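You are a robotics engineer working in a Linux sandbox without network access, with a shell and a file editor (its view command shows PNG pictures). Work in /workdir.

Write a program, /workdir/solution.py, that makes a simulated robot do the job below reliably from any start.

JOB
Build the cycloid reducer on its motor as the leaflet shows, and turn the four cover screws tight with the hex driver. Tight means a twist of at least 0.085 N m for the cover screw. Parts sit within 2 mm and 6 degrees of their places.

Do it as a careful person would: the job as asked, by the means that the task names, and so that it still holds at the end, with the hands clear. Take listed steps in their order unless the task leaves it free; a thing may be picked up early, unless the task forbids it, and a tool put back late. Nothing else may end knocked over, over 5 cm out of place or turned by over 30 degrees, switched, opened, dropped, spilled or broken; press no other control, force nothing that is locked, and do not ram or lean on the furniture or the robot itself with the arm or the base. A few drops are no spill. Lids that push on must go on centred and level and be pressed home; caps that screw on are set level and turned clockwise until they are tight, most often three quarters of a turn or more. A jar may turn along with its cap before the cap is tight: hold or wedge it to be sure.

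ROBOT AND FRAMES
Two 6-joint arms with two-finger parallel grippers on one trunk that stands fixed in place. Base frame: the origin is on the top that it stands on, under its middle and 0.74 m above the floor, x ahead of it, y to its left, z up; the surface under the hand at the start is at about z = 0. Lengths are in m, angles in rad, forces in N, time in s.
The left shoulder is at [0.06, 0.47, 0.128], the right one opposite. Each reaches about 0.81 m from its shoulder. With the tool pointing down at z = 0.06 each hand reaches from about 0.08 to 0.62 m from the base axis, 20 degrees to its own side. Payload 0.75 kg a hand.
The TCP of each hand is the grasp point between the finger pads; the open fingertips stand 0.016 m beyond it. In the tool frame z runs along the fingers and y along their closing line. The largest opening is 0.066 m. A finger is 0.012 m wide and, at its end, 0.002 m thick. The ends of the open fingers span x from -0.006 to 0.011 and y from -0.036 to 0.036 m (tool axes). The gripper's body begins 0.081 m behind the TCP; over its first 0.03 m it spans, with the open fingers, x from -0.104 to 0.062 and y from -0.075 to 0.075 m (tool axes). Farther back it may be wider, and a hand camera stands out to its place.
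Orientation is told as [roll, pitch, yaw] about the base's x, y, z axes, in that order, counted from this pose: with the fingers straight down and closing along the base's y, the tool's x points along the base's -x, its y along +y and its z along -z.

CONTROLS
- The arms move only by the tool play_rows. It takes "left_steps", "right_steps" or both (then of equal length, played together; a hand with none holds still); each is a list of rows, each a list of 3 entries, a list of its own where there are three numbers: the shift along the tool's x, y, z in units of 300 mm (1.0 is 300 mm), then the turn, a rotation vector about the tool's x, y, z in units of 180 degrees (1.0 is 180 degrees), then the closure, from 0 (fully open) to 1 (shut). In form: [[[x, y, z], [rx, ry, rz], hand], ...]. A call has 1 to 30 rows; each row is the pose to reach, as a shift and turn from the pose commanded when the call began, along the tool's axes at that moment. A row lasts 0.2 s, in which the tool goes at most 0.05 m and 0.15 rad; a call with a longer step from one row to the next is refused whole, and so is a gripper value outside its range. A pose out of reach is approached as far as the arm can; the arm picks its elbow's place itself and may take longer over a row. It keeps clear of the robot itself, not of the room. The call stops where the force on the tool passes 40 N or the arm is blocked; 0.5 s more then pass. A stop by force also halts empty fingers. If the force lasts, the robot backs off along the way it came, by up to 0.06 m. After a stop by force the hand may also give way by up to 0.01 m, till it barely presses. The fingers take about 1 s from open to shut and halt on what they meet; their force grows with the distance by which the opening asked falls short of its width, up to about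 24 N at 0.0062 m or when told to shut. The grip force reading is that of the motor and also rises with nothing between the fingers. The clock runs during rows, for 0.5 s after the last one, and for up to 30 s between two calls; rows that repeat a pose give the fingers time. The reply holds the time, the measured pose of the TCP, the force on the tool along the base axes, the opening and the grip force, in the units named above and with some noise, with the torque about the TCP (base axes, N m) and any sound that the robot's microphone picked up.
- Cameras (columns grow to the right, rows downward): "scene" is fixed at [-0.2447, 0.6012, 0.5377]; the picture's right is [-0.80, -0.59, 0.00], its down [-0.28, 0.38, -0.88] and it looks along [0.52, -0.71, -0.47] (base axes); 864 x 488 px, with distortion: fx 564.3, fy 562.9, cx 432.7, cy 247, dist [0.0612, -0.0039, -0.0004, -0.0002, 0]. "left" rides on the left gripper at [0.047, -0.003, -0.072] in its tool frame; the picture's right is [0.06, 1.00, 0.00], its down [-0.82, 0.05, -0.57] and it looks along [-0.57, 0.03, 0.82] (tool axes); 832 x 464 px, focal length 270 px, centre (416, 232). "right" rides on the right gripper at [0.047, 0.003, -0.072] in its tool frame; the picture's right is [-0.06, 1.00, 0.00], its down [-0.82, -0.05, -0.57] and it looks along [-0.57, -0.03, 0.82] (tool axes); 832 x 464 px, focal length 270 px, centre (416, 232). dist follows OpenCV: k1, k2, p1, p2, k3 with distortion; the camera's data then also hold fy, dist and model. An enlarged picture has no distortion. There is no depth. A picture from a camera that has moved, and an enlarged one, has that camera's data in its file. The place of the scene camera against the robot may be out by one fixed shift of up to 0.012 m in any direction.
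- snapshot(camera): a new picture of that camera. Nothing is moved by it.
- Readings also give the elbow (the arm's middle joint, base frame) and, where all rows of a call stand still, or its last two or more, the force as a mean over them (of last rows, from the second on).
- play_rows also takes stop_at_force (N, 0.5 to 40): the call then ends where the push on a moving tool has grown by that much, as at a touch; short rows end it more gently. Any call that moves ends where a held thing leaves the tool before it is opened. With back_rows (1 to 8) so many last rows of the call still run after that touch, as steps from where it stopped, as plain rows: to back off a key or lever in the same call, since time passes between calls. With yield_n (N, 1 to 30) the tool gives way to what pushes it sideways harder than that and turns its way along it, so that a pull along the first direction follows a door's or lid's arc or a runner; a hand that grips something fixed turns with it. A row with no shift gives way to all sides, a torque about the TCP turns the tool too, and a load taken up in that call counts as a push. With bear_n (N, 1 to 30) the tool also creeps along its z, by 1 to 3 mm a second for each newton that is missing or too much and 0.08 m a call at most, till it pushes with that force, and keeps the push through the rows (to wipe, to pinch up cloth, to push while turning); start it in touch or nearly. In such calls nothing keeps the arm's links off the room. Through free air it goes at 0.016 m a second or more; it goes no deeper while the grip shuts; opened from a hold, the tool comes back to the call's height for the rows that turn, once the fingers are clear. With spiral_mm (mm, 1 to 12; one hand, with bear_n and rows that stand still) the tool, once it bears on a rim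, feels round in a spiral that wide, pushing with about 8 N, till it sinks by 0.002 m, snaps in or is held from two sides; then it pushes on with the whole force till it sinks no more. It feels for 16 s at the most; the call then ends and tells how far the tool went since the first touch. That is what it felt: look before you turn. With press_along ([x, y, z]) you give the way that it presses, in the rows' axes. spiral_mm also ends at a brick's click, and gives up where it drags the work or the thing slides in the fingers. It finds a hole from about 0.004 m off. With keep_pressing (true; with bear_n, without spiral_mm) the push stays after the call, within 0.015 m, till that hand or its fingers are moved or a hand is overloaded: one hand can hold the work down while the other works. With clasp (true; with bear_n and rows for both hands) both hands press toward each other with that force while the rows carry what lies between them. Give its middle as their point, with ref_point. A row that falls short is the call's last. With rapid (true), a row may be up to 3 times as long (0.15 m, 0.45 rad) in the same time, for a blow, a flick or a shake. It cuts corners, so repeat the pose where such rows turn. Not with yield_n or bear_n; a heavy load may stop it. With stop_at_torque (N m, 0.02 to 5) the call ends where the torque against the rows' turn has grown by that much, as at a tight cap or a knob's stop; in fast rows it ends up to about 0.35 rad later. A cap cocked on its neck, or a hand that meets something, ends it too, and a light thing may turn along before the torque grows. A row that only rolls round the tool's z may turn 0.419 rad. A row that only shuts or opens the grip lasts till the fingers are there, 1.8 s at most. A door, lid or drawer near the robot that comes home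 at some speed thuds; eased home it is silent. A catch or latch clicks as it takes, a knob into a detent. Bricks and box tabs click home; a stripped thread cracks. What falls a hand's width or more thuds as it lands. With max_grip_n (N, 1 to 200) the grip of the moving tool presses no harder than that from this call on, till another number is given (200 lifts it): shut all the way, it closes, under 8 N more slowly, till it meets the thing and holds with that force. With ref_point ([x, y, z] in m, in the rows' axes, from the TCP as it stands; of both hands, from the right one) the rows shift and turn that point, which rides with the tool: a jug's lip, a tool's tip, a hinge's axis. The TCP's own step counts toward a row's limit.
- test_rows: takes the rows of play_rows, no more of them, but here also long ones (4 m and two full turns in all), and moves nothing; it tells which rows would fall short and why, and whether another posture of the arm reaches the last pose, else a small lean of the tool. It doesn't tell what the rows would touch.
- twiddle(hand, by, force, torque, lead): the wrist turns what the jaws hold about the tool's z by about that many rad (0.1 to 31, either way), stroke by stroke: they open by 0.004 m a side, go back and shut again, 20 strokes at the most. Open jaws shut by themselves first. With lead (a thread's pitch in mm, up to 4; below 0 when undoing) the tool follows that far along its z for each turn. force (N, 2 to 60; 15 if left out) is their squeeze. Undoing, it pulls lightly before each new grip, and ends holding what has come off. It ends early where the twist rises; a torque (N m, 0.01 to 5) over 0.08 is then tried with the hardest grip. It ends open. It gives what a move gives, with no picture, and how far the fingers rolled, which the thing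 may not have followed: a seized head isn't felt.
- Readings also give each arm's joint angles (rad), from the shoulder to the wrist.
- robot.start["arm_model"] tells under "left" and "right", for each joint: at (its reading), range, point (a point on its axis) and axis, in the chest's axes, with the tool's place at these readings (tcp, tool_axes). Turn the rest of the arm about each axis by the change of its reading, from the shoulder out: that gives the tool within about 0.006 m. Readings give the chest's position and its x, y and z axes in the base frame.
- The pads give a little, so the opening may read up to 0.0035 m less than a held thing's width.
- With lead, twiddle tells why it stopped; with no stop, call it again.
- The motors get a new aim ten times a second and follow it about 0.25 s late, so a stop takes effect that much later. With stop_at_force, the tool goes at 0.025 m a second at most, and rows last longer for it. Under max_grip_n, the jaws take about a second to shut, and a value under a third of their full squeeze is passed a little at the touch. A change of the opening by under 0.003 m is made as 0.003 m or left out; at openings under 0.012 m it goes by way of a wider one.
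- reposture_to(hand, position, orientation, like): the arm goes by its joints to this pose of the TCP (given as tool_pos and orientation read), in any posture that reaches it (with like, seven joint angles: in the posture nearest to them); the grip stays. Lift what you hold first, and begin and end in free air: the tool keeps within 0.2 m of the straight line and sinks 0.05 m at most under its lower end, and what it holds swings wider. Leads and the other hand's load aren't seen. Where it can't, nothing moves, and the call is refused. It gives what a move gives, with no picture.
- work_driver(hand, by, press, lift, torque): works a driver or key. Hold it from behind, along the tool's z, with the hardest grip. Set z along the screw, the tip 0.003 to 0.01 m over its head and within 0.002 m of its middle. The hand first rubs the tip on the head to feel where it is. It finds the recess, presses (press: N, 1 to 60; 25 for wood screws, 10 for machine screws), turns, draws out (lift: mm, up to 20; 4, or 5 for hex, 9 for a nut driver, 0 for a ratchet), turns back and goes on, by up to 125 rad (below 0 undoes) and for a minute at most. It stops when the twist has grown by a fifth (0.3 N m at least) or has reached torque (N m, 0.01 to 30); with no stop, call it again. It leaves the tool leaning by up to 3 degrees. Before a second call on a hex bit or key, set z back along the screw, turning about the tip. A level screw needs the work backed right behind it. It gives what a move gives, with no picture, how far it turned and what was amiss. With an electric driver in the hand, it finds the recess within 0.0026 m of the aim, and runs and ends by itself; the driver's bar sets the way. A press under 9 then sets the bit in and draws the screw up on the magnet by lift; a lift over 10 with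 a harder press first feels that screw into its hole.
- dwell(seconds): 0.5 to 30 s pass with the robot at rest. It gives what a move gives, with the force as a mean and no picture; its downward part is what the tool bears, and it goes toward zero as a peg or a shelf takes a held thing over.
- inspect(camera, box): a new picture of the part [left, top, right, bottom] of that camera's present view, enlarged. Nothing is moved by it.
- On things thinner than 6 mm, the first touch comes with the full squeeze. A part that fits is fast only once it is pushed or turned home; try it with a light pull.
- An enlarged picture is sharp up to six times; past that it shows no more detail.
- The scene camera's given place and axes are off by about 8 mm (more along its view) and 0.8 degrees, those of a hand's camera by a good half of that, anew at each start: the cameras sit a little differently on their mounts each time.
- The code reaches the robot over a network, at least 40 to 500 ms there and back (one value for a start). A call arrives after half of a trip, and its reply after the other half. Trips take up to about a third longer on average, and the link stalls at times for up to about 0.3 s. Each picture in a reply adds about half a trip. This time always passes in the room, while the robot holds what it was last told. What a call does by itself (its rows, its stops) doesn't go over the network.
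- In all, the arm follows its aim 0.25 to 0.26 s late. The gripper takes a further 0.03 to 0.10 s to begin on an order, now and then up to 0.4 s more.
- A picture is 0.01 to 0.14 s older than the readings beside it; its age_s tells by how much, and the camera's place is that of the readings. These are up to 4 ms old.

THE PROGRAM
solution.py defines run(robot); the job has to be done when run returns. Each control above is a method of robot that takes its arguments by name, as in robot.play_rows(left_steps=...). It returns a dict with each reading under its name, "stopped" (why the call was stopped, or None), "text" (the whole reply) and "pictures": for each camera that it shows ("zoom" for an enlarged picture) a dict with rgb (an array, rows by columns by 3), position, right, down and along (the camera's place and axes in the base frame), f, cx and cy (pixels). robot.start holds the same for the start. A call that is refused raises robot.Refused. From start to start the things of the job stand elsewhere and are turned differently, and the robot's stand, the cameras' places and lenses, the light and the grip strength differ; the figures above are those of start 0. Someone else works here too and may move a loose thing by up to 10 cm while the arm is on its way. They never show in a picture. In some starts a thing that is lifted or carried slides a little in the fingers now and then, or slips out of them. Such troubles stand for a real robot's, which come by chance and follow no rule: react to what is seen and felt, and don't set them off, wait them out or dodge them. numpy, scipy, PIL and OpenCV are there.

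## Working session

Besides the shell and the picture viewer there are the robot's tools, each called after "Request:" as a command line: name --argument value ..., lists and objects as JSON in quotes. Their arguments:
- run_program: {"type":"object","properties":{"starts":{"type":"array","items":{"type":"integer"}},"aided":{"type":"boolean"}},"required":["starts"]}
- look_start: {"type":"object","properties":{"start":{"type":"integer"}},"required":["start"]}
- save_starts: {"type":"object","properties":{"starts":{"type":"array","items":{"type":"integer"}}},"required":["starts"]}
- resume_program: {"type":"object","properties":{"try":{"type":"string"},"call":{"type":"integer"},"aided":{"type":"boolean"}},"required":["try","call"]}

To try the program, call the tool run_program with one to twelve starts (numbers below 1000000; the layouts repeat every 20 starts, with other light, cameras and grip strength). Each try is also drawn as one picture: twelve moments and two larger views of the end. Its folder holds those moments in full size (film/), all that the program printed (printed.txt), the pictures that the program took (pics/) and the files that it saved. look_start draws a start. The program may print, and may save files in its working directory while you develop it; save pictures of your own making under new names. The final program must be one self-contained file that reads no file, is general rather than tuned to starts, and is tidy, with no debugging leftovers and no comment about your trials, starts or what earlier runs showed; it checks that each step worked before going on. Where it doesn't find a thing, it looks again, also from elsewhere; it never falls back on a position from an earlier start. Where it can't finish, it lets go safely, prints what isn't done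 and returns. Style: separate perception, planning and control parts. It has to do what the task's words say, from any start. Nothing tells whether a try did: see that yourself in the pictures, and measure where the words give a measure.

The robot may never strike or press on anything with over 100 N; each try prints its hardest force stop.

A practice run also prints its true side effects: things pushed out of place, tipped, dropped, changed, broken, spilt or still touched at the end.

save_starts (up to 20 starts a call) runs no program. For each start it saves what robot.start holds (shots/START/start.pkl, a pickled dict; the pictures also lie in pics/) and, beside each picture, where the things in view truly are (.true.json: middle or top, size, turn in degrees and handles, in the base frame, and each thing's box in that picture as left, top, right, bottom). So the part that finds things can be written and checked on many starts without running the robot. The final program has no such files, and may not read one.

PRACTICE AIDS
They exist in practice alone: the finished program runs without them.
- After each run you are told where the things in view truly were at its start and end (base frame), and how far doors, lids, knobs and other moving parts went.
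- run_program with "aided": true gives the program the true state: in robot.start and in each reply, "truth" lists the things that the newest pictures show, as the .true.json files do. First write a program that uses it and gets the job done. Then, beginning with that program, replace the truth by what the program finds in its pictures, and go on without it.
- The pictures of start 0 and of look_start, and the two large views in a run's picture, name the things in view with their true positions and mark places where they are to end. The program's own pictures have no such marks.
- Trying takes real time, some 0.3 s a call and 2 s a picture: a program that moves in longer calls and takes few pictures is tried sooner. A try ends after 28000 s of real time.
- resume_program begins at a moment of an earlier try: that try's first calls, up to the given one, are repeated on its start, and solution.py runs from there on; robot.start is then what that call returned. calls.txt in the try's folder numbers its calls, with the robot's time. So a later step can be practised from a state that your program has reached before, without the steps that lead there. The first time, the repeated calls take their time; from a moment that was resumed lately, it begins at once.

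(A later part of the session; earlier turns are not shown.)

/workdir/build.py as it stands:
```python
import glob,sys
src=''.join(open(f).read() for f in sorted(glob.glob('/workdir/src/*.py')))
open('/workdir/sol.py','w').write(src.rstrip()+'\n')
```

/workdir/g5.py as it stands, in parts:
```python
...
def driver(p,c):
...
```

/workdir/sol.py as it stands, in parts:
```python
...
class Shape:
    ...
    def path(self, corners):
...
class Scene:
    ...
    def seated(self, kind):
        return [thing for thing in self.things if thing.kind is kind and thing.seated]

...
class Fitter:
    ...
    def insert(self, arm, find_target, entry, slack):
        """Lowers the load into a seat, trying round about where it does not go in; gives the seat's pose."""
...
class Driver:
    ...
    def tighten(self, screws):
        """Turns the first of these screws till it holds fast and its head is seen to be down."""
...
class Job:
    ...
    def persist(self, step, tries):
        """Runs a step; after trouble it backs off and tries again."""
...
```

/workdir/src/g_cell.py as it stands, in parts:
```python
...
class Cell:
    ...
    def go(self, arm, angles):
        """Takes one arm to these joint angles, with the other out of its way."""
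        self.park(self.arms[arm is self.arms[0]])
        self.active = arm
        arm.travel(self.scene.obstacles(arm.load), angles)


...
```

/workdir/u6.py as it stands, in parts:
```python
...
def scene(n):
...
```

```bash
cd /workdir && cat dev.py
```

```text
"""dev harness: logs, overlays, resumable state"""
import os,sys,pickle,time,traceback,copy
import sol
from sol import *
from s3 import NAMES
np.set_printoptions(linewidth=200,suppress=True,precision=1)
def mmdeg(t): return np.round(np.asarray(t)*[1000,1000,1000,57.3,57.3,57.3],1)
G=dict(calls=0,t=0,truth=[],n=0,depth=0,t0=time.time(),reply=None,trouble=0)
def log(*a):
    if G.get('quiet') and a[0]=='sink': return
    with open('log.txt','a') as f: print('[%d %.0fs]'%(G['calls'],G['t'])+' '*G['depth'],*a,file=f)
class Spy:
    def __init__(s,r): s.r=r;s.start=r.start;s.Refused=r.Refused
    def __getattr__(s,k):
        if k.startswith('__'): raise AttributeError(k)
        def f(**kw):
            G['calls']+=1;r=getattr(s.r,k)(**kw);G['t']=r.get('time',G['t'])
            if 'truth' in r and r.get('pictures'): G['truth']=r['truth']
            if 'left_force' in r: G['reply']=r
            x=[l for l in r['text'].split('\n') if l and not l.startswith(('stops so far','time','left_','right_','chest','left joints','right joints'))]
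            if x and k!='inspect': log('TEXT',k,' | '.join(x)[:300])
            return r
        return f
def overlay(view,shape,T,im=None,col=(255,0,255),r=12):
    im=view.rgb[...,::-1].copy() if im is None else im
    cs,_=cv2.findContours(view.blocked,cv2.RETR_LIST,cv2.CHAIN_APPROX_SIMPLE);cv2.drawContours(im,cs,-1,(0,160,255),1)
    _,px,_=visible_edges(view,shape,T)
    for u in px: cv2.circle(im,tuple(np.round((u-0.5)*16).astype(int).tolist()),r,col,-1,cv2.LINE_AA,4)
    return im
def vstate(s):
    d={k:v for k,v in s.__dict__.items() if k not in('colours','_blurred','rgb','blocked')}
    d['jpg']=cv2.imencode('.jpg',s.rgb,[1,97,cv2.IMWRITE_JPEG_SAMPLING_FACTOR,cv2.IMWRITE_JPEG_SAMPLING_FACTOR_444])[1];d['png']=cv2.imencode('.png',s.blocked)[1];return d
def vload(s,d):
    s.__dict__.update(d);s.rgb=cv2.imdecode(s.__dict__.pop('jpg'),1);s.blocked=cv2.imdecode(s.__dict__.pop('png'),0);s._blurred={}
View.__getstate__=vstate;View.__setstate__=vload
def kind_named(n): return getattr(sol,n.upper())
Kind.__reduce__=lambda s:(kind_named,(s.name,))
def terr(kind,T):
    c=apply(T,kind.middle);ts=[t for t in G['truth'] if NAMES.get(t['name'])==kind.name]
    if not ts: return ''
    t=min(ts,key=lambda t:norm(c-t['centre']));s='true-err %s'%((c-t['centre'])*1000)
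    if kind.period and kind is not DRIVER: s+=' yaw %.1f'%(wrap(heading(T[:3,0])-(t['yaw']+{'cam':0,'cover':0}.get(kind.name,30))*DEG,kind.period)/DEG)
    return s+' tilt %s'%t['tilt']
nest=[0]
def spyfit(name,describe):
    old=getattr(sol,name)
    def f(*a,**kw):
        nest[0]+=1;t=time.process_time()
        try: r=old(*a,**kw)
        finally: nest[0]-=1
        if nest[0]==0:
            G['n']+=1;view,shape,guess,kind=describe(*a);os.makedirs('fits',exist_ok=True);fn='fits/%03d_%s%s'%(G['n'],name[4:],'_'+kind.name if kind else '')
            cv2.imwrite(fn+'.jpg',overlay(view,shape,r.pose));pickle.dump((name,a,kw,r.pose,G['truth']),open(fn+'.pkl','wb'))
            c=kind.middle if kind else np.zeros(3)
            log(fn[5:],'%.2f/%d'%(r.share,r.count),mmdeg(difference(r.pose@pose(c),guess@pose(c))),terr(kind,r.pose) if kind else '','%.1fs'%(time.process_time()-t))
        return r
    setattr(sol,name,f)
def spy(cls,name,before=None,after=None):
    old=getattr(cls,name)
    def f(*a,**kw):
        if before: log(name,before(*a,**kw))
        G['depth']+=1
        try: r=old(*a,**kw)
        finally: G['depth']-=1
        if after: log(name,'->',after(r,*a,**kw))
        return r
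    setattr(cls,name,f)
def force(A): return 'F%s'%G['reply'][A.side+'_force']
def lean(H): return 'lean %.0f'%(math.acos(min(1,-H[2,2]))/DEG)
def install():
    spyfit('fit_fingers',lambda v,h,o:(v,finger_shape(o),h,None))
    spyfit('fit_motor',lambda v,s,g,*r:(v,s,g,None))
    spyfit('fit_resting',lambda v,k,p,*a:(v,k.shape,p,k))
    spyfit('fit_fallen',lambda v,k,p,*a:(v,k.shape,p,k))
    spyfit('fit_held',lambda v,k,h,g,*a:(v,held_screw_shape() if k is SCREW else k.shape,h@g,k))
    spyfit('fit_assembly',lambda v,s,m,*a:(v,s,m,None))
    spyfit('fit_seated',lambda v,k,s,*a:(v,head_shape() if k is SCREW else k.shape,s,k))
    spy(Arm,'sink',after=lambda r,A,H,h:'%s trim %s'%(mmdeg(difference(A.hand,shifted(H,h*UP))),A.trim[:3]*1000))
    spy(Arm,'lower',after=lambda r,A,H,*a:'%s %s'%(mmdeg(difference(A.hand,H)),force(A)))
    spy(Arm,'circle',after=lambda r,A,H,*a:'%s %s %s'%(mmdeg(difference(A.hand,H)),force(A),a[1:]))
    spy(Arm,'push',after=lambda r,A,H,*a:'%s %s'%(mmdeg(difference(A.hand,H)),force(A)))
    spy(Fitter,'take',lambda s,A,t,g:'%s %s at %s %s cost %.1f'%(A.side,t.kind.name,np.round(t.middle*1000),lean(t.pose@g.hand),g.cost),lambda r,s,A,*a:'w %.1f'%(A.opening*1000))
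    spy(Fitter,'set_down',lambda s,A,T:T[:3,3]*1000)
    spy(Fitter,'insert',lambda s,A,*a:'%s %s'%(A.side,lean(A.hand)))
    spy(Fitter,'press_home',lambda s,t,*a:'',lambda r,*a:r.side)
    spy(Fitter,'fit',lambda s,seat:'===== %s %d'%(seat.kind.name,len(s.scene.seated(seat.kind))))
    spy(Scene,'find_parts',after=lambda r,s,v:'%s'%{k.name:len(s.loose(k)) for k in PARTS if s.loose(k)})
    spy(Scene,'find_fixtures',after=lambda r,s,v:'%s %s'%(r,{k:(np.round(p[:2,3]*1000).tolist(),round(heading(p[:3,0])/DEG)) for k,p in s.fixtures.items()}))
    def tz(top): return [t['foot_top_z'][1] for t in G['truth'] if t['name']=='cover screw' and norm(np.array(t['centre'][:2])-top[:2])<.018]
    def ty(top): return [t['yaw'] for t in G['truth'] if t['name']=='cover screw' and norm(np.array(t['centre'][:2])-top[:2])<.018]
    def hd(s): return mmdeg(pose_twist(inverse(s.first_hold)@s.arm.held))
    oldpo=Driver.poise
    def poise(s,p,y):
        G['quiet']=1
        try: oldpo(s,p,y)
        finally: G['quiet']=0
        G['poised']=s.tip-p
    Driver.poise=poise
    oldpk=Driver.set_bit
    def set_bit(s,k):
        top=k.top;m=s.aim.shift;y0=k.yaw;r=oldpk(s,k)
        log('peck yaw %.0f (%s) aim %s poised %s tip %s %s left %.1f T %s held %s %s hy %.0f'%(y0/DEG,[round(wrap(y0-(y+30)*DEG,SIXTH)/DEG) for y in ty(top)],m[:2]*1000,G['poised'][:2]*1000,(s.tip-top)*1000,'in' if r else 'OUT',k.left*1000,tz(top),hd(s),tq(s.arm),heading(s.arm.hand[:3,1])/DEG));return r
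    Driver.set_bit=set_bit
    def tq(A): return 'Q%.2f'%G['reply'][A.side+'_torque'][2]
    oldre=Driver.resisted
    def resisted(s,o,*a):
        r=oldre(s,o,*a);G.setdefault('steps',[]).append('%s/%.1f%s'%(tq(s.arm),(s.arm.opening-o)*1000,'!'*r));return r
    Driver.resisted=resisted
    spy(Driver,'turn',after=lambda r,s,k,e,o:'%.0f tip %s %s %s'%(e/DEG,(s.tip-k.top)*1000,'STOP'*r,' '.join(G.pop('steps',[]))))
    spy(Driver,'still_resists',after=lambda r,s,o:'%s %s'%(r,' '.join(G.pop('steps',[]))))
    spy(Driver,'sight',after=lambda r,s,sc,y:'left %.1f T %s'%(r.left*1000,tz(r.top)))
    spy(Driver,'enter_stand',lambda s,m,y:'seen-rest %s'%((m-apply(s.scene.tool.pose,STAND_DEPTH*UP))*1000),lambda r,s,m,y:'shift %s tip %s hy %.0f'%((r-m)*1000,(s.tip-m)*1000,heading(s.arm.hand[:3,1])/DEG))
    spyfit('fit_hole',lambda v,m:(v,Shape(0.3).ring(3.4,0),pose(m),None))
    oldct=sol.cam_twist
    def cam_twist(v,seat):
        r=oldct(v,seat);G['n']+=1;fn='fits/%03d_camtwist'%G['n'];P=seat@pose(rotation=rot_z(r))
        cv2.imwrite(fn+'.jpg',overlay(v,CAM.shape,P));pickle.dump(('cam_twist',(v,seat),{},P,G['truth']),open(fn+'.pkl','wb'))
        log(fn[5:],'%.1f'%(r/DEG),'true',[wrap(t['yaw']+90,360) for t in G['truth'] if NAMES.get(t['name'])=='cam']);return r
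    sol.cam_twist=cam_twist
    spy(Driver,'stow',lambda s:'')
    spy(Driver,'tighten',lambda s,sc:'===== %d left'%len(sc))
    old=Job.back_off
    def back_off(s):
        G['trouble']+=1;log('TROUBLE',repr(sys.exc_info()[1]));
        if G['trouble']>G.get('max_trouble',99): raise SystemExit_()
        return old(s)
    Job.back_off=back_off
    oldp=Job.persist
    def persist(s,step,tries):
        r=s.robot;s.robot=None
        for A in s.cell.arms: A.robot=None
        pickle.dump((s,G['n']),open('state_%d.pkl'%G['calls'],'wb'));s.robot=r
        for A in s.cell.arms: A.robot=r
        if G.get('until') and G['until'](s): raise SystemExit_()
        return oldp(s,step,tries)
    Job.persist=persist
class SystemExit_(Exception): pass
def go(robot,state=None,body=None,**kw):
    G.update(kw);install();robot=Spy(robot)
    try:
        if state is None: sol.run(robot)
        else:
            job,G['n']=pickle.load(open(state,'rb'));job.robot=robot
            for A in job.cell.arms: A.robot=robot
            job.driver.__dict__={**Driver(job.cell,job.scout,job.fitter).__dict__,**job.driver.__dict__}
            job.__dict__.setdefault('cam_true',True)
            G['calls']=int(state.split('_')[-1][:-4])
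            if body: body(job)
            else:
                Scout.get_bearings=lambda s:None;Job.__new__=lambda c,*a:job if a else object.__new__(c);Job.__init__=lambda s,r:None
                sol.run(robot)
    except SystemExit_: print('stopped by dev')
    except Exception: log(traceback.format_exc());print(traceback.format_exc()[-600:])
    print('calls',G['calls'],'sim %.0f'%G['t'],'real %.0f'%(time.time()-G['t0']),'troubles',G['trouble'])
```

```bash
cd /workdir && python3 build.py && cat > solution.py <<'E'
import sys; sys.path.insert(0,'/workdir'); import dev
def body(job):
    screws=job.scene.seated(dev.SCREW)
    job.persist(lambda: job.driver.tighten(screws),2)
    job.persist(job.leave,2)
def run(robot): dev.go(robot,state='/workdir/runs/052_start7/state_713.pkl',max_trouble=2,body=body)
E
cat src/f_arm.py src/g_cell.py
```

```text
# ======================================================================================
# Control: one arm with its hand and camera
# ======================================================================================


class Trouble(Exception):
    """A step did not go as planned."""


class Stopped(Trouble):
    """The robot ended a move early."""


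class Arm:
    """Moves one arm.  Poses are those of the real fingers; aim is the pose last commanded, as it is read.

    load is the thing in the fingers and held its pose in the hand's frame.
    """

    def __init__(self, robot, side):
        self.robot, self.side, self.chain = robot, side, Chain(side)
        self.note(robot.start)
        self.aim, self.sought, self.aim_known = self.chain.command(self.angles), self.angles, False
        self.closure, self.trim = 0.0, np.zeros(6)
        self.lens = View(robot.start["pictures"][side])
        self.mount = self.given_mount = inverse(self.reading) @ self.lens.camera
        self.load, self.held, self.parked = None, None, False

    def note(self, reply):
        turn = Rotation.from_euler("xyz", reply[self.side + "_orientation"]).as_matrix() @ FINGERS_DOWN
        self.opening = reply[self.side + "_grip_width"]
        self.angles = np.delete(reply[self.side + "_joint angles"], 2)
        self.read(pose(reply[self.side + "_tool_pos"], turn))
        return reply

    def read(self, reading):
        angles = self.chain.angles(reading)
        self.reading, self.angles = reading, self.angles if angles is None else angles

    @property
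    def hand(self):
        return self.chain.true_hand(self.angles)

    def posture(self, hand):
        angles = self.chain.reach(hand)
        if angles is None:
            raise Trouble("a pose is beyond the %s arm's reach" % self.side)
        return angles

    def play(self, aims, **options):
        """Commands these poses, in rows that are short enough."""
        rows = []
        for last, aim in zip([self.aim] + aims, aims):
            step = difference(aim, last)
            count = math.ceil(max(norm(step[:3]) / 0.048, norm(step[3:]) / 0.145, 1))
            rows += [between(last, aim, (k + 1) / count) for k in range(count)]
        while rows:
            twists = []
            while rows and len(twists) < 30 and (not twists or norm(twists[-1][3:]) < 2.6):
                last = rows.pop(0)
                twists.append(pose_twist(inverse(self.aim) @ last))
            steps = [[(twist[:3] / 0.3).tolist(), (twist[3:] / math.pi).tolist(), self.closure] for twist in twists]
            reply = self.note(self.robot.play_rows(**{self.side + "_steps": steps}, **options))
            self.aim = last
            if reply["stopped"] or "out of reach" in reply["text"]:
                self.aim = self.reading if "now the measured" in reply["text"] else self.chain.command(self.angles)
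                self.sought, self.aim_known = self.angles, False
                raise Stopped(reply["stopped"] or "the %s arm fell short" % self.side)

    def move(self, postures, press=0.0, point=(0, 0, 0), **options):
        """Goes through these joint angles row by row, making up for the joints' sag and friction."""
        aims = [self.chain.command(angles, np.clip((angles - earlier) / 0.002, -1, 1), force, point)
                for angles, earlier, force in zip(postures, [self.sought] * 3 + postures, press * np.ones(len(postures)))]
        self.sought, self.parked = postures[-1], False
        self.play([pose(aim[:3, 3] + self.trim[:3], rot(self.trim[3:]) @ aim[:3, :3]) for aim in aims], **options)

    def nudge(self, motions, **options):
        """Moves the hand by these motions of the base frame, wherever the commanded pose may be."""
        self.play([self.aim @ inverse(self.hand) @ motion @ self.hand for motion in motions], **options)
        self.sought = self.angles

    def renew_aim(self):
        """Orders the present pose outright, so that the commanded pose is known."""
        aim = self.chain.command(self.angles)
        turn = Rotation.from_matrix(aim[:3, :3] @ FINGERS_DOWN).as_euler("xyz")
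        self.note(self.robot.reposture_to(hand=self.side, position=aim[:3, 3].tolist(), orientation=turn.tolist(),
                                          like=np.insert(self.angles, 2, 0).tolist()))
        self.aim, self.aim_known = aim, True

    def travel(self, obstacles, goal):
        """Goes to these joint angles round the obstacles."""
        if not self.aim_known:
            self.renew_aim()
        load = apply(self.held, self.load.kind.points) if self.load else None
        corners = plan_route(obstacles, self.chain, self.angles, goal, self.opening, load)
        if corners is None:
            raise Trouble("no clear way for the %s arm" % self.side)
        postures = [self.angles]
        for corner in corners:
            postures += row_steps(self.chain, postures[-1], corner) + [corner]
        self.sought, self.trim = self.angles, np.zeros(6)
        self.move(postures)

    def glide(self, hand, step=0.008, **options):
        """Goes straight to a pose, by at most this shift a row."""
        start = self.chain.true_hand(self.sought)
        way = difference(hand, start)
        count = math.ceil(max(norm(way[:3]) / step, norm(way[3:]) / 0.1, 1) - 1e-6)
        self.move([self.posture(between(start, hand, (k + 1) / count)) for k in range(count)], **options)

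    def rise(self, height):
        """Goes straight up, and toward the shoulder where the arm is too short for that."""
        self.glide(self.chain.true_hand(raised(self.chain, self.sought, height)))

    def sink(self, hand, height):
        """Comes down to this height over a pose by stages, and at each makes up for what the joints are off."""
        for extra, gain in ((0.009, 0.8), (0.004, 0.5), (0.0, 0.35)):
            goal = shifted(hand, (height + extra) * UP)
            self.sought = self.angles
            self.glide(goal, 0.003)
            self.trim += gain * difference(goal, self.hand)

    def height_over(self, hand):
        return self.hand[2, 3] - hand[2, 3]

    def lower(self, hand, beyond=0.0):
        """Goes down to a pose, or that much beyond, or till it meets something; gives the height that is left."""
        height = min(self.chain.true_hand(self.sought)[2, 3] - hand[2, 3], self.height_over(hand) + 0.001)
        while True:
            height, before = max(height - 0.003, -beyond), self.height_over(hand)
            self.glide(shifted(hand, height * UP), 0.001)
            left = self.height_over(hand)
            if height == -beyond or left - height > (0.0033 if before - left < 0.0012 else 0.005):
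                return left

    def circle(self, hand, point, radius, force):
        """Circles over a pose, at the present height, while this point of the hand presses straight down."""
        middle = shifted(hand, (self.height_over(hand) - 0.001) * UP)
        sizes = np.r_[np.linspace(0.3, 1, 6), np.ones(6), np.linspace(1, 0, 8)]
        self.move([self.posture(shifted(middle, size * radius * level(0.8 * k))) for k, size in enumerate(sizes)],
                  force, point)
        return self.height_over(hand)

    def push(self, hand, point, most):
        """Presses this point of the hand down toward a pose, the harder the less it gives."""
        force = 8
        with contextlib.suppress(Stopped):
            while force <= most:
                before = self.height_over(hand)
                self.glide(shifted(hand, max(before - 0.003, 0) * UP), 0.001, press=force, point=point)
                force += 4 if before - self.height_over(hand) < 0.0015 else 0

    def grip(self, opening):
        closure = float(np.clip(1 - opening / FULL_OPENING, 0, 1))
        if closure != self.closure:
            self.closure = closure
            self.play([self.aim])

    def picture(self, box):
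        view = View(self.robot.inspect(camera=self.side, box=[float(edge) for edge in box])["pictures"]["zoom"])
        self.read(view.camera @ inverse(self.given_mount))
        view.camera = self.hand @ self.mount
        block_fingers(view, self.hand, self.opening)
        return view

    def look(self, point, radius):
        """An enlarged picture of what lies within radius of this point."""
        local = apply(inverse(self.hand @ self.mount), point)
        size = np.array([self.lens.width, self.lens.height])
        half = size / 2 / np.clip(size[1] / 2 * local[2] ** 2 / norm(local) / radius / self.lens.f, 1, 6)
        middle = np.clip(self.lens.pixels(local), half, size - half)
        return self.picture([*(middle - half), *(middle + half)])

    def find_mount(self):
        """Finds the camera's seat on the hand from where it sees the open fingertips."""
        view = self.picture([187, 20, 645, 275.4])
        fit = fit_fingers(view, self.hand, self.opening)
        if fit.share > 0.8:
            self.mount = inverse(fit.pose) @ view.camera
        return fit.share > 0.8


# ======================================================================================
# Control: both arms in the scene, and going to look at things
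# ======================================================================================


class Cell:
    """Both arms, what they know of the scene, and the hand poses at which something went wrong."""

    def __init__(self, robot):
        self.arms = [Arm(robot, "left"), Arm(robot, "right")]
        self.scene, self.setbacks, self.active = Scene(), [], self.arms[0]

    def planner(self, thing):
        return Planner(self.scene, self.arms, thing, self.setbacks)

    def park(self, arm):
        if not arm.parked:
            self.active = arm
            home = pose([0.3, 0.44 * arm.chain.outward, 0.32], hand_rotation(0))
            arm.travel(self.scene.obstacles(arm.load), arm.posture(home))
            arm.parked = True

    def go(self, arm, angles):
        """Takes one arm to these joint angles, with the other out of its way."""
        self.park(self.arms[arm is self.arms[0]])
        self.active = arm
        arm.travel(self.scene.obstacles(arm.load), angles)


class Scout:
    """Takes the cameras to where they see what is needed, and keeps the scene up to date."""

    WIDE = [187, 0, 645, 255.4]
    FAR_VIEWS = [(0, -0.2, 0.27), (0.8, -0.1, 0.27), (-0.8, -0.1, 0.27), (0, -0.5, 0.29)]
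    NEAR_VIEWS = [(0, -0.6, 0.19), (0.7, -0.5, 0.2), (1.2, -0.6, 0.19), (1.6, 0, 0.19), (0.5, 0.3, 0.2), (0, 0, 0.17),
                  (-0.5, 0.3, 0.2), (-1.6, 0, 0.19), (-1.2, -0.6, 0.19), (-0.7, -0.5, 0.2)]

    def __init__(self, cell):
        self.cell, self.scene = cell, cell.scene
        self.calibration = Calibration([arm.chain for arm in cell.arms])
        self.surveys = 0

    def survey(self):
        """Pictures of the whole bench, each time from other places, as (arm, joint angles, view)."""
        aside, self.surveys = (0, 0.06, -0.03, 0.12)[self.surveys % 4], self.surveys + 1
        shots = []
        for arm in sorted(self.cell.arms, key=lambda arm: arm.parked):
            for angles in survey_postures(arm.chain, aside):
                self.cell.go(arm, angles)
                arm.grip(FULL_OPENING)
                view = arm.picture(self.WIDE)
                shots.append((arm, arm.angles, view))
        return shots

    @staticmethod
    def views(shots):
        """The views, placed by what is known of the arms by now."""
        for arm, angles, view in shots:
            view.camera = arm.chain.true_hand(angles) @ arm.mount
        return [view for _, _, view in shots]

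    def find_mount(self, arm):
        for x, y in ((0.3, 0.44), (0.24, 0.3), (0.34, 0.34), (0.2, 0.2), (0.3, 0.2)):
            self.cell.go(arm, arm.posture(pose([x, y * arm.chain.outward, 0.32], hand_rotation(0, 0.15))))
            if arm.find_mount():
                return
        raise Trouble("the %s camera doesn't make out its fingers" % arm.side)

    def calibrate(self, arm, motor, vantages):
        """Looks at the motor, believed to be at this pose, from several sides; tells how often it was made out."""
        shape, obstacles, before = motor_shape(), self.scene.obstacles(), self.calibration.count(arm.chain)
        for yaw, pitch, distance in vantages:
            rotation = hand_rotation(heading(motor[:3, 3] - arm.chain.shoulder) + yaw, pitch)
            angles = vantage(arm.chain, arm.mount, motor[:3, 3], rotation, distance)
            if strain(arm.chain, angles) < 0.5 and obstacles.arm_gap(arm.chain, angles, FULL_OPENING) > 0.015:
                self.cell.go(arm, angles)
                reach, sweep = ((0.055, 6.2), (0.02, 0.2), (0.008, 0.1))[min(self.calibration.count(arm.chain), 2)]
                view = arm.look(motor[:3, 3], 0.067 + reach)
                fit = fit_motor(view, shape, motor, reach, sweep)
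                if fit.share > 0.45:
                    self.calibration.add(arm.chain, arm.angles, fit)
                    motor = self.calibration.motor
        return self.calibration.count(arm.chain) - before

    def get_bearings(self):
        """Finds the cameras' seats, the arms' errors, the fixtures and the parts."""
        arms = self.cell.arms
        for arm in arms:
            self.find_mount(arm)
        for _ in range(4):
            shots = self.survey()
            for _, place in spot(self.views(shots), "motor")[:2]:
                for arm in sorted(arms, key=lambda arm: arm.parked):
                    if self.calibration.count(arm.chain) < 2:
                        known = self.calibration.motor
                        self.calibrate(arm, shifted(place, PLATE_HEIGHT * UP) if known is None else known, self.FAR_VIEWS)
            if all(self.calibration.count(arm.chain) for arm in arms) and self.scene.find_fixtures(self.views(shots)):
                break
        else:
            raise Trouble("the motor, the driver, the rack or the leaflet was not found")
        self.scene.fixtures["motor"] = self.calibration.motor
        if not all([self.calibrate(arm, self.calibration.motor, self.NEAR_VIEWS) for arm in arms]):
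            raise Trouble("the motor was not made out from close by")
        self.scene.fixtures["motor"] = self.calibration.motor
        self.scene.find_fixtures(self.views(shots))
        self.scene.find_parts(self.views(shots))

    def face(self, arms, point, distance, pitches):
        """Takes the first of these arms that can see the point to where it does."""
        for arm in arms:
            angles = choose_vantage(self.scene.obstacles(), arm, point, distance, pitches, self.cell.setbacks)
            if angles is not None:
                self.cell.go(arm, angles)
                arm.grip(FULL_OPENING)
                return arm
        raise Trouble("no clear view of [%.2f, %.2f]" % tuple(point[:2]))

    def observe(self, arms, thing):
        """Measures the pose of a thing that rests somewhere."""
        kind = thing.kind
        pitches = (-0.75, -0.6, -0.45) if kind in (FLANGE, DRIVER) else (0, -0.2, 0.2, -0.4, 0.4, -0.6)
        top = apply(thing.pose, kind.points)[:, 2].max()
        arm = self.face(arms, np.array([*thing.middle[:2], top + MM]), 0.13 + 1.2 * min(kind.size, 0.05), pitches)
        fit = fit_fallen(arm.look(thing.middle, kind.size + 0.014), kind, thing.pose, 0.012)
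        if fit.share < 0.55:
            raise Trouble("the %s is not where it was seen" % kind.name)
        thing.pose = shifted(fit.pose, max(-apply(fit.pose, kind.points)[:, 2].min(), 0) * UP)

    def check_hold(self, arm):
        """Measures how the load lies in the fingers."""
        kind = arm.load.kind
        view = arm.look(apply(arm.hand @ arm.held, kind.middle), kind.size + 0.008)
        for play in (1, 2.5):
            fit = fit_held(view, kind, arm.hand, arm.held, play)
            if fit.share > (0.6 if kind is DRIVER else 0.7):
                break
        if fit.share < (0.42 if kind is FLANGE else 0.5):
            raise Trouble("the %s does not lie in the fingers as it should" % kind.name)
        arm.held = inverse(arm.hand) @ fit.pose

    def sight(self, arm, seat):
        """The pose of a seat on the motor, as this arm finds it in its present posture."""
        motor = self.scene.fixtures["motor"]
        view = arm.look(apply(motor, seat[:3, 3]), 0.055)
        for block in placed(arm.load.kind.slabs, arm.hand @ arm.held) if arm.load else ():
            view.block(view.project(slab_points([block])), view.f / 100)
        fit = fit_assembly(view, self.scene.assembly(), motor)
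        return (fit.pose if fit.share > 0.4 and fit.count > 100 else motor) @ seat
```

Request:
resume_program --try "052_start7" --call 713 --aided true

```text
start 7: the program ran to its end; ended at 2145 s after 809 calls; force stops 0; side effects: none; picture: runs/060_start7/film.png
truly, at the start (base frame, m): ring roller middle [0.289, 0.204, 0.008], turned 95.0 degrees; ring roller middle [0.105, 0.031, 0.008], turned 150.0 degrees; ring roller middle [0.254, 0.285, 0.008], turned 132.0 degrees; ring roller middle [0.25, 0.156, 0.008], turned -78.0 degrees; ring roller middle [0.198, -0.041, 0.008], turned 46.0 degrees; ring roller middle [0.399, 0.146, 0.008], turned -45.0 degrees; ring roller middle [0.218, 0.205, 0.008], turned -95.0 degrees; eccentric cam middle [0.174, 0.303, 0.009], turned 152.0 degrees; cycloid disc middle [0.36, 0.274, 0.009], turned -89.0 degrees; output flange middle [0.18, 0.121, 0.025], turned -137.0 degrees; output bearing middle [0.403, -0.097, 0.006], turned -155.0 degrees; reducer cover middle [0.366, -0.41, 0.01], turned -76.0 degrees; cover screw middle [0.342, -0.152, 0.004], turned 65.0 degrees; cover screw middle [0.145, -0.05, 0.004], turned -11.0 degrees; cover screw middle [0.451, -0.193, 0.004], turned 16.0 degrees; cover screw middle [0.262, -0.106, 0.004], turned -166.0 degrees
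truly, at the end (base frame, m): ring roller middle [0.301, 0.06, 0.068], turned 82.0 degrees; ring roller middle [0.32, -0.024, 0.068], turned 120.0 degrees; ring roller middle [0.339, 0.06, 0.068], turned -78.0 degrees; ring roller middle [0.354, -0.007, 0.068], turned 14.0 degrees; ring roller middle [0.363, 0.03, 0.068], turned -66.0 degrees; ring roller middle [0.277, 0.03, 0.068], turned -98.0 degrees; cycloid disc middle [0.32, 0.018, 0.069], turned -91.0 degrees; output flange middle [0.32, 0.02, 0.086], turned -149.0 degrees; output bearing middle [0.32, 0.02, 0.088], turned -154.0 degrees; reducer cover middle [0.32, 0.021, 0.096], turned 0.0 degrees; cover screw middle [0.372, -0.032, 0.094], turned 171.0 degrees; cover screw middle [0.268, 0.072, 0.088], turned -142.0 degrees; cover screw middle [0.372, 0.072, 0.094], turned -167.0 degrees; cover screw middle [0.268, -0.032, 0.094], turned 165.0 degrees; stubby hex driver middle [0.285, -0.205, 0.067], turned -90.0 degrees
calls 1522 sim 2145 real 1260 troubles 0
```

```bash
cd /workdir && cat runs/060_start7/printed.txt | tail -5; grep -v "held_driver" runs/060_start7/log.txt | cut -c1-210 | head -60; echo ...; grep -v "held_driver" runs/060_start7/log.txt | cut -c1-230 | tail -60
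```

```text
calls 1522 sim 2145 real 1260 troubles 0
[713 0s] tighten ===== 4 left
[716 992s]  116_fallen_driver 0.64/608 [ 0.8 -0.5 -0.4 -0.1  0.   0.1] true-err [-4.5 -2.9 -0.4] tilt 0 0.1s
[716 992s]  take right driver at [ 281. -208.   67.] lean 35 cost 0.0
[719 998s]   117_resting_driver 0.69/323 [-0.6  0.7 -0.6  0.3  0.2 -0.2] true-err [-5.1 -2.2 -0.9] tilt 0 0.1s
[722 1001s]   sink -> [-0.1 -0.4 -0.  -0.1 -0.  -0.2] trim [-0.1 -0.9 -0.1]
[742 1024s]   lower -> [-0.5 -0.8 -1.4 -0.3 -0.  -0.1] F[0.8, 1.3, 0.3]
[744 1027s]  take -> w 26.0
[749 1035s]   120_assembly 0.79/196 [ 0.2 -0.   0.7 -0.4  0.3 -0. ]  0.4s
[750 1035s]   121_seated_screw 0.81/193 [-0.2 -0.1  5.4  0.1 -0.5  0. ] true-err [-3.7 -2.2 -0.3] tilt 0 0.1s
[750 1035s]  sight -> left 5.4 T [0.105]
[755 1044s]  peck yaw 115 ([0]) aim [0. 0.] poised [-0.5 -0.7] tip [ 0.1  0.9 -4.2] in left 5.4 T [0.105] held [-0.  -0.1 -0.2 -0.1  0.   0.1] Q0.05 hy 143
[756 1045s]  turn -> 100 tip [ 0.4  0.7 -3.8]  Q0.04/0.0
[762 1054s]  peck yaw 164 ([1]) aim [0.  0.2] poised [-0.   0.8] tip [-1.2 -0.1 -3.3] in left 5.3 T [0.105] held [ 0.5 -1.9  0.2 -1.5 -0.4  0.3] Q0.12 hy -168
[763 1057s]  turn -> 100 tip [-0.3  0.3 -3.3]  Q0.07/0.0
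[769 1066s]  peck yaw 164 ([0]) aim [-0.2  0.2] poised [0.4 1. ] tip [-1.4 -0.2 -3.4] in left 5.2 T [0.105] held [ 1.  -3.4  0.3 -2.8 -0.9  0.3] Q0.08 hy -169
[770 1069s]  turn -> 100 tip [ 0.6  1.  -3.8]  Q0.08/0.0
[776 1079s]  peck yaw 164 ([0]) aim [-0.4  0.2] poised [0.8 0.2] tip [-1.4 -0.5 -3.5] in left 5.0 T [0.105] held [ 0.7 -4.   0.6 -3.4 -0.9 -0.5] Q-0.02 hy -168
[777 1082s]  turn -> 100 tip [ 0.9  0.9 -3.6]  Q0.10/0.0
[783 1091s]  peck yaw 164 ([-2]) aim [-0.4  0. ] poised [0.4 0.2] tip [-1.2  0.  -3.7] in left 4.8 T [0.104] held [ 0.6 -3.8  0.7 -3.2 -0.6 -0.1] Q0.10 hy -169
[784 1094s]  turn -> 100 tip [ 0.2  0.6 -4. ]  Q0.09/0.0
[790 1103s]  peck yaw 164 ([-1]) aim [-0.6  0. ] poised [0.3 0.8] tip [-1.   0.1 -3.4] in left 4.7 T [0.104] held [ 0.9 -4.7  1.1 -4.  -1.  -0.2] Q0.11 hy -168
[791 1106s]  turn -> 100 tip [ 0.5  0.8 -3.6]  Q0.05/0.0
[797 1116s]  peck yaw 164 ([0]) aim [-0.6  0. ] poised [ 0.2 -0.1] tip [-1.   0.5 -3.7] in left 4.5 T [0.104] held [ 1.5 -5.6  1.2 -4.7 -1.3  0.4] Q0.13 hy -169
[798 1119s]  turn -> 100 tip [ 2.   2.2 -3.6]  Q0.07/0.0
[804 1128s]  peck yaw 164 ([1]) aim [-0.6  0. ] poised [-0.1  0.3] tip [-1.1 -0.5 -3.4] in left 4.3 T [0.104] held [ 1.9 -6.3  1.6 -5.2 -1.7  0.1] Q0.13 hy -169
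[805 1131s]  turn -> 100 tip [ 1.7  1.6 -3.9]  Q0.09/0.0
[811 1140s]  peck yaw 164 ([0]) aim [-0.6  0. ] poised [-0.5  0.5] tip [-1.1  0.1 -3.7] in left 4.2 T [0.104] held [ 2.4 -6.9  2.  -5.7 -2.1  0.3] Q0.13 hy -169
[812 1144s]  turn -> 100 tip [ 2.4  2.  -3.9]  Q0.06/0.0
[818 1153s]  peck yaw 164 ([2]) aim [-0.8  0. ] poised [-1.2  1.4] tip [-1.2  0.8 -4. ] in left 4.0 T [0.104] held [ 2.8 -7.3  2.3 -6.  -2.4  0.2] Q0.10 hy -169
[819 1156s]  turn -> 100 tip [ 3.4  2.9 -4. ]  Q0.08/0.0
[825 1165s]  peck yaw 164 ([1]) aim [-0.8  0. ] poised [-1.2  0.3] tip [-1.2 -0.2 -3.5] in left 3.8 T [0.103] held [ 2.7 -7.2  2.9 -6.  -2.4  0.2] Q0.12 hy -169
[826 1168s]  turn -> 100 tip [ 3.   2.6 -3.8]  Q0.07/0.0
[832 1177s]  peck yaw 164 ([-1]) aim [-0.8  0. ] poised [ 0.2 -0.1] tip [-1.2 -0.3 -3.3] in left 3.7 T [0.103] held [ 2.8 -7.2  3.3 -6.2 -2.6  0.2] Q0.09 hy -168
[833 1180s]  turn -> 100 tip [ 2.8  2.2 -3.4]  Q0.07/0.0
[839 1189s]  peck yaw 164 ([-1]) aim [-0.8  0. ] poised [-1.1  1.5] tip [-1.1 -0.5 -3.5] in left 3.5 T [0.103] held [ 3.4 -8.   3.6 -6.7 -2.9  0.3] Q0.08 hy -169
[840 1193s]  turn -> 100 tip [ 2.9  2.7 -4. ]  Q0.09/0.0
[846 1202s]  peck yaw 164 ([1]) aim [-0.8  0. ] poised [1.6 0.3] tip [-1.  -0.8 -3.6] in left 3.3 T [0.103] held [ 3.8 -8.4  3.9 -7.  -3.2  0.3] Q0.05 hy -169
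[847 1206s]  turn -> 100 tip [ 2.9  2.5 -4. ]  Q0.06/0.0
[849 1210s]  stow 
[853 1219s]   137_hole 0.96/71 [ 0.4 -0.2  0.  -0.  -0.   0. ]  0.0s
[853 1219s]   enter_stand seen-rest [ 0.4 -0.2  0. ]
[918 1297s]   enter_stand -> shift [ 0.6 -1.2  0. ] tip [ 0.6 -1.2 -5. ] hy 30
[930 1311s]   lower -> [-0.2  0.2 -0.2  0.  -0.1  0.1] F[0.2, 1.3, 7.3]
[934 1316s]   148_resting_driver 0.49/488 [-1.5  1.2  0.3  0.4  0.3 -0.6] true-err [-4.6 -2.3 -0.6] tilt 0 0.1s
[937 1321s]  149_fallen_driver 0.62/616 [-0.9  0.8  0.7 -0.  -0.   0.7] true-err [-4.1 -2.7 -0.2] tilt 0 0.1s
[937 1321s]  take right driver at [ 280. -208.   67.] lean 35 cost 0.0
[940 1328s]   150_resting_driver 0.68/343 [-0.5  0.7 -0.4  0.3  0.2 -0.3] true-err [-4.6 -2.  -0.6] tilt 0 0.0s
[943 1331s]   sink -> [ 0.2 -0.9  0.  -0.   0.   0. ] trim [ 1.  -0.7  1.5]
[963 1354s]   lower -> [-1.3 -1.6 -0.7 -0.1 -0.2 -0.2] F[-0.2, -2.5, 0.1]
[965 1357s]  take -> w 26.4
[970 1365s]   153_assembly 0.73/172 [ 0.2  0.3  0.7 -0.4  0.3  0. ]  0.5s
[971 1365s]   154_seated_screw 0.81/193 [-0.3 -0.1  3.4  0.  -0.6  0. ] true-err [-3.7 -2.  -0.3] tilt 0 0.1s
[971 1365s]  sight -> left 3.4 T [0.103]
[976 1372s]  peck yaw 163 ([0]) aim [-0.8  0. ] poised [-0.9 -0.6] tip [-1.7 -0.5 -4. ] in left 3.4 T [0.103] held [-0.1 -0.1 -0.  -0.   0.1  0.2] Q0.09 hy -167
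[977 1374s]  turn -> 100 tip [-1.8 -0.4 -3.5] STOP Q0.08/-0.4!
[979 1378s]  still_resists -> True Q0.08/-0.4!
[985 1385s]   157_assembly 0.62/368 [ 0.   0.6  0.7 -0.3  0.4 -0.1]  0.6s
[986 1385s]   158_seated_screw 0.81/193 [-0.3 -0.1  2.9  0.1 -0.5  0. ] true-err [-3.7 -1.6 -0.7] tilt 0 0.1s
[986 1385s]  sight -> left 2.9 T [0.103]
[989 1387s]   160_assembly 0.64/387 [ 0.2  0.3  0.5 -0.3  0.3 -0.1]  0.4s
...
[1218 1730s]   enter_stand seen-rest [1.1 0.  0. ]
[1235 1751s]   enter_stand -> shift [-0.2  0.6  0. ] tip [ 0.4  0.6 -5.1] hy 29
[1247 1765s]   lower -> [ 0.4 -0.1 -0.  -0.2 -0.3  0.2] F[0.0, 0.8, 3.2]
[1251 1769s]   199_resting_driver 0.54/506 [ 0.  -0.9 -0.2  0.5  0.2  0.6] true-err [-5.  -2.5 -0.7] tilt 0 0.1s
[1254 1775s]  200_fallen_driver 0.63/609 [ 0.6 -1.4  0.5 -0.   0.   0.1] true-err [-4.4 -3.  -0.1] tilt 0 0.1s
[1254 1775s]  take right driver at [ 281. -208.   67.] lean 35 cost 0.0
[1257 1781s]   201_resting_driver 0.67/337 [-0.4  0.7 -0.5  0.3  0.1 -0.2] true-err [-4.8 -2.3 -0.6] tilt 0 0.1s
[1260 1784s]   sink -> [-0.1 -0.9 -0.7 -0.3 -0.  -0.2] trim [ 0.4 -0.4  2.2]
[1280 1807s]   lower -> [-0.8 -1.6 -0.9 -0.2  0.   0.2] F[-1.6, -4.5, 0.2]
[1282 1810s]  take -> w 26.4
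[1287 1818s]   204_assembly 0.76/193 [ 0.2  0.3  0.7 -0.4  0.2  0. ]  0.6s
[1288 1818s]   205_seated_screw 0.77/193 [-0.2 -0.1  1.   0.1 -0.5  0. ] true-err [-3.7 -2.   0.2] tilt 0 0.1s
[1288 1818s]  sight -> left 1.0 T [0.1]
[1293 1826s]  peck yaw 162 ([-1]) aim [-1. -1.] poised [-1. -0.] tip [-1.5 -0.5 -3.8] in left 1.0 T [0.1] held [-0.1 -0.1 -0.1 -0.2  0.   0.1] Q0.11 hy -168
[1297 1831s]  turn -> 100 tip [-2.6 -0.8 -3.7]  Q0.10/-0.2 Q0.02/-0.2 Q0.04/-0.2 Q0.10/-0.2
[1303 1841s]  peck yaw 164 ([-1]) aim [-1. -1.] poised [-0.6  0.5] tip [-0.9 -0.8 -3.7] in left 0.8 T [0.1] held [ 0.7 -3.4  0.1 -2.7 -0.7  0.9] Q0.09 hy -168
[1307 1847s]  turn -> 100 tip [-1.1 -0.3 -3.6]  Q0.05/0.0 Q0.00/0.0 Q0.08/0.0 Q0.10/0.0
[1313 1856s]  peck yaw 164 ([-1]) aim [-1. -1.] poised [ 0.4 -0. ] tip [-2.3 -0.5  0.3] OUT left 0.7 T [0.1] held [ 1.4 -5.7  0.3 -4.3 -1.2  1.7] Q0.08 hy -168
[1319 1864s]  peck yaw 160 ([-5]) aim [-1. -1.] poised [ 0.1 -0.3] tip [-0.8 -0.5 -3.5] in left 0.7 T [0.1] held [ 1.4 -5.6  0.3 -4.2 -1.3  1.3] Q0.08 hy -172
[1323 1871s]  turn -> 100 tip [ 0.7  0.5 -3.7]  Q0.08/0.0 Q0.02/0.0 Q0.05/0.0 Q0.07/0.0
[1329 1880s]  peck yaw 164 ([0]) aim [-1. -1.] poised [-0.3  0.3] tip [-0.9 -1.3 -3.5] in left 0.5 T [0.1] held [ 2.3 -7.3  0.6 -5.5 -1.8  1.7] Q0.12 hy -168
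[1333 1887s]  turn -> 100 tip [ 1.   0.8 -3.7]  Q0.05/0.0 Q0.06/0.0 Q0.02/0.0 Q0.08/0.0
[1339 1896s]  peck yaw 164 ([0]) aim [-1. -1.] poised [-0.1  1.2] tip [-0.9 -1.7 -3.8] in left 0.3 T [0.1] held [ 3.6 -9.7  1.  -7.1 -2.7  1.9] Q0.13 hy -169
[1343 1902s]  turn -> 100 tip [ 2.1  1.4 -4. ]  Q0.02/0.0 Q0.02/0.0 Q0.03/0.0 Q0.09/0.0
[1345 1906s]  stow 
[1349 1914s]   213_hole 1.00/71 [ 0.   0.4  0.  -0.  -0.  -0. ]  0.0s
[1349 1914s]   enter_stand seen-rest [0.  0.4 0. ]
[1372 1943s]   enter_stand -> shift [ 0.6 -0.4  0. ] tip [ 0.6 -1.6 -6.2] hy 30
[1384 1957s]   lower -> [-0.  -0.6  0.1 -0.1  0.2  0.3] F[1.1, 1.6, 3.1]
[1388 1961s]   217_resting_driver 0.48/484 [-1.2  0.3 -0.1  0.3  0.4 -0.6] true-err [-5.4 -2.  -0.6] tilt 0 0.1s
[1391 1967s]  218_fallen_driver 0.63/615 [-0.4 -0.2  0.3 -0.1  0.   0.8] true-err [-4.7 -2.5 -0.2] tilt 0 0.1s
[1391 1967s]  take right driver at [ 280. -207.   67.] lean 35 cost 0.0
[1394 1973s]   219_resting_driver 0.69/332 [-0.8  0.7 -0.3  0.3  0.1  0. ] true-err [-5.5 -1.8 -0.6] tilt 0 0.1s
[1397 1976s]   sink -> [ 0.3 -0.4  0.3  0.   0.  -0.1] trim [ 0.6 -0.8  2.4]
[1417 1999s]   lower -> [-1.  -0.9 -1.5  0.  -0.1  0. ] F[1.6, 0.6, 1.4]
[1419 2002s]  take -> w 26.2
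[1424 2010s]   222_assembly 0.72/214 [ 0.1  0.3  0.9 -0.4  0.2 -0. ]  0.5s
[1425 2010s]   223_seated_screw 0.79/193 [-0.2 -0.1 -0.  -0.  -0.5  0. ] true-err [-3.7 -2.   0.3] tilt 0 0.1s
[1425 2010s]  sight -> left -0.0 T [0.099]
[1430 2018s]  peck yaw 162 ([-1]) aim [-1. -1.] poised [0.7 0.1] tip [-1.2 -1.1 -3.6] in left -0.0 T [0.099] held [-0.1 -0.1 -0.1 -0.1  0.   0.1] Q0.14 hy -169
[1434 2023s]  turn -> 100 tip [-2.  -1.2 -3.8]  Q0.09/-0.2 Q-0.01/-0.2 Q0.04/-0.2 Q0.09/-0.2
[1440 2033s]  peck yaw 164 ([-1]) aim [-1. -1.] poised [-2.2  0.4] tip [-1.  -1.3 -3.8] in left -0.2 T [0.099] held [ 0.9 -2.9  0.1 -2.2 -0.8  0.8] Q0.13 hy -168
[1444 2038s]  turn -> 100 tip [-1.  -0.6 -3.9]  Q0.05/0.0 Q0.03/0.0 Q0.05/0.0 Q0.06/0.0
[1450 2048s]  peck yaw 164 ([0]) aim [-1. -1.] poised [-0.6  0.3] tip [ 0.9 -1.5  0.1] OUT left -0.4 T [0.099] held [ 1.7 -5.   0.4 -4.  -1.5  1.2] Q0.11 hy -168
[1456 2055s]  peck yaw 160 ([-2]) aim [-1. -1.] poised [-0.1 -0.1] tip [-1.2 -0.8 -3.5] in left -0.4 T [0.099] held [ 1.7 -5.   0.5 -4.  -1.6  0.9] Q0.09 hy -172
[1460 2062s]  turn -> 100 tip [ 0.5  0.6 -3.5]  Q0.03/0.0 Q-0.01/0.0 Q0.10/0.0 Q0.22/0.0
[1466 2072s]  peck yaw 164 ([0]) aim [-1. -1.] poised [1.  0.8] tip [-1.1 -1.1 -3.5] in left -0.5 T [0.099] held [ 2.9 -7.3  0.9 -5.6 -2.2  1.5] Q0.19 hy -168
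[1469 2077s]   TEXT play_rows stopped in row 4 (right hand): the torque grew by the amount asked; the commanded pose is now the measured one
[1469 2077s]  turn -> 100 tip [ 2.   1.6 -3.5] STOP Q0.30/0.0 Q0.45/0.0 Q-0.01/0.2!
[1471 2080s]   TEXT play_rows stopped in row 5 (right hand): the torque grew by the amount asked; the commanded pose is now the measured one
[1471 2080s]  still_resists -> True Q0.02/0.2!
[1477 2086s]   231_assembly 0.52/721 [-0.1  0.5  0.1 -0.3  0.4 -0.2]  0.5s
[1478 2086s]   232_seated_screw 0.88/193 [-0.2 -0.2 -0.8 -0.1 -0.5  0. ] true-err [-3.8 -1.9 -0.8] tilt 0 0.1s
[1478 2086s]  sight -> left -0.8 T [0.099]
[1478 2086s] stow 
[1482 2095s]  234_hole 1.00/71 [ 0.7 -0.5  0.  -0.  -0.   0. ]  0.0s
[1482 2095s]  enter_stand seen-rest [ 0.7 -0.5  0. ]
[1505 2124s]  enter_stand -> shift [ 0.4 -0.6  0. ] tip [ 1.2 -0.1 -5. ] hy 31
[1517 2138s]  lower -> [ 0.  -0.5  0.4  0.  -0.1  0.1] F[1.6, 1.3, 3.8]
[1521 2142s]  238_resting_driver 0.41/628 [-0.9  0.3  0.3  0.2  0.2 -0.6] true-err [-5.3 -2.5 -0.2] tilt 0 0.1s
```

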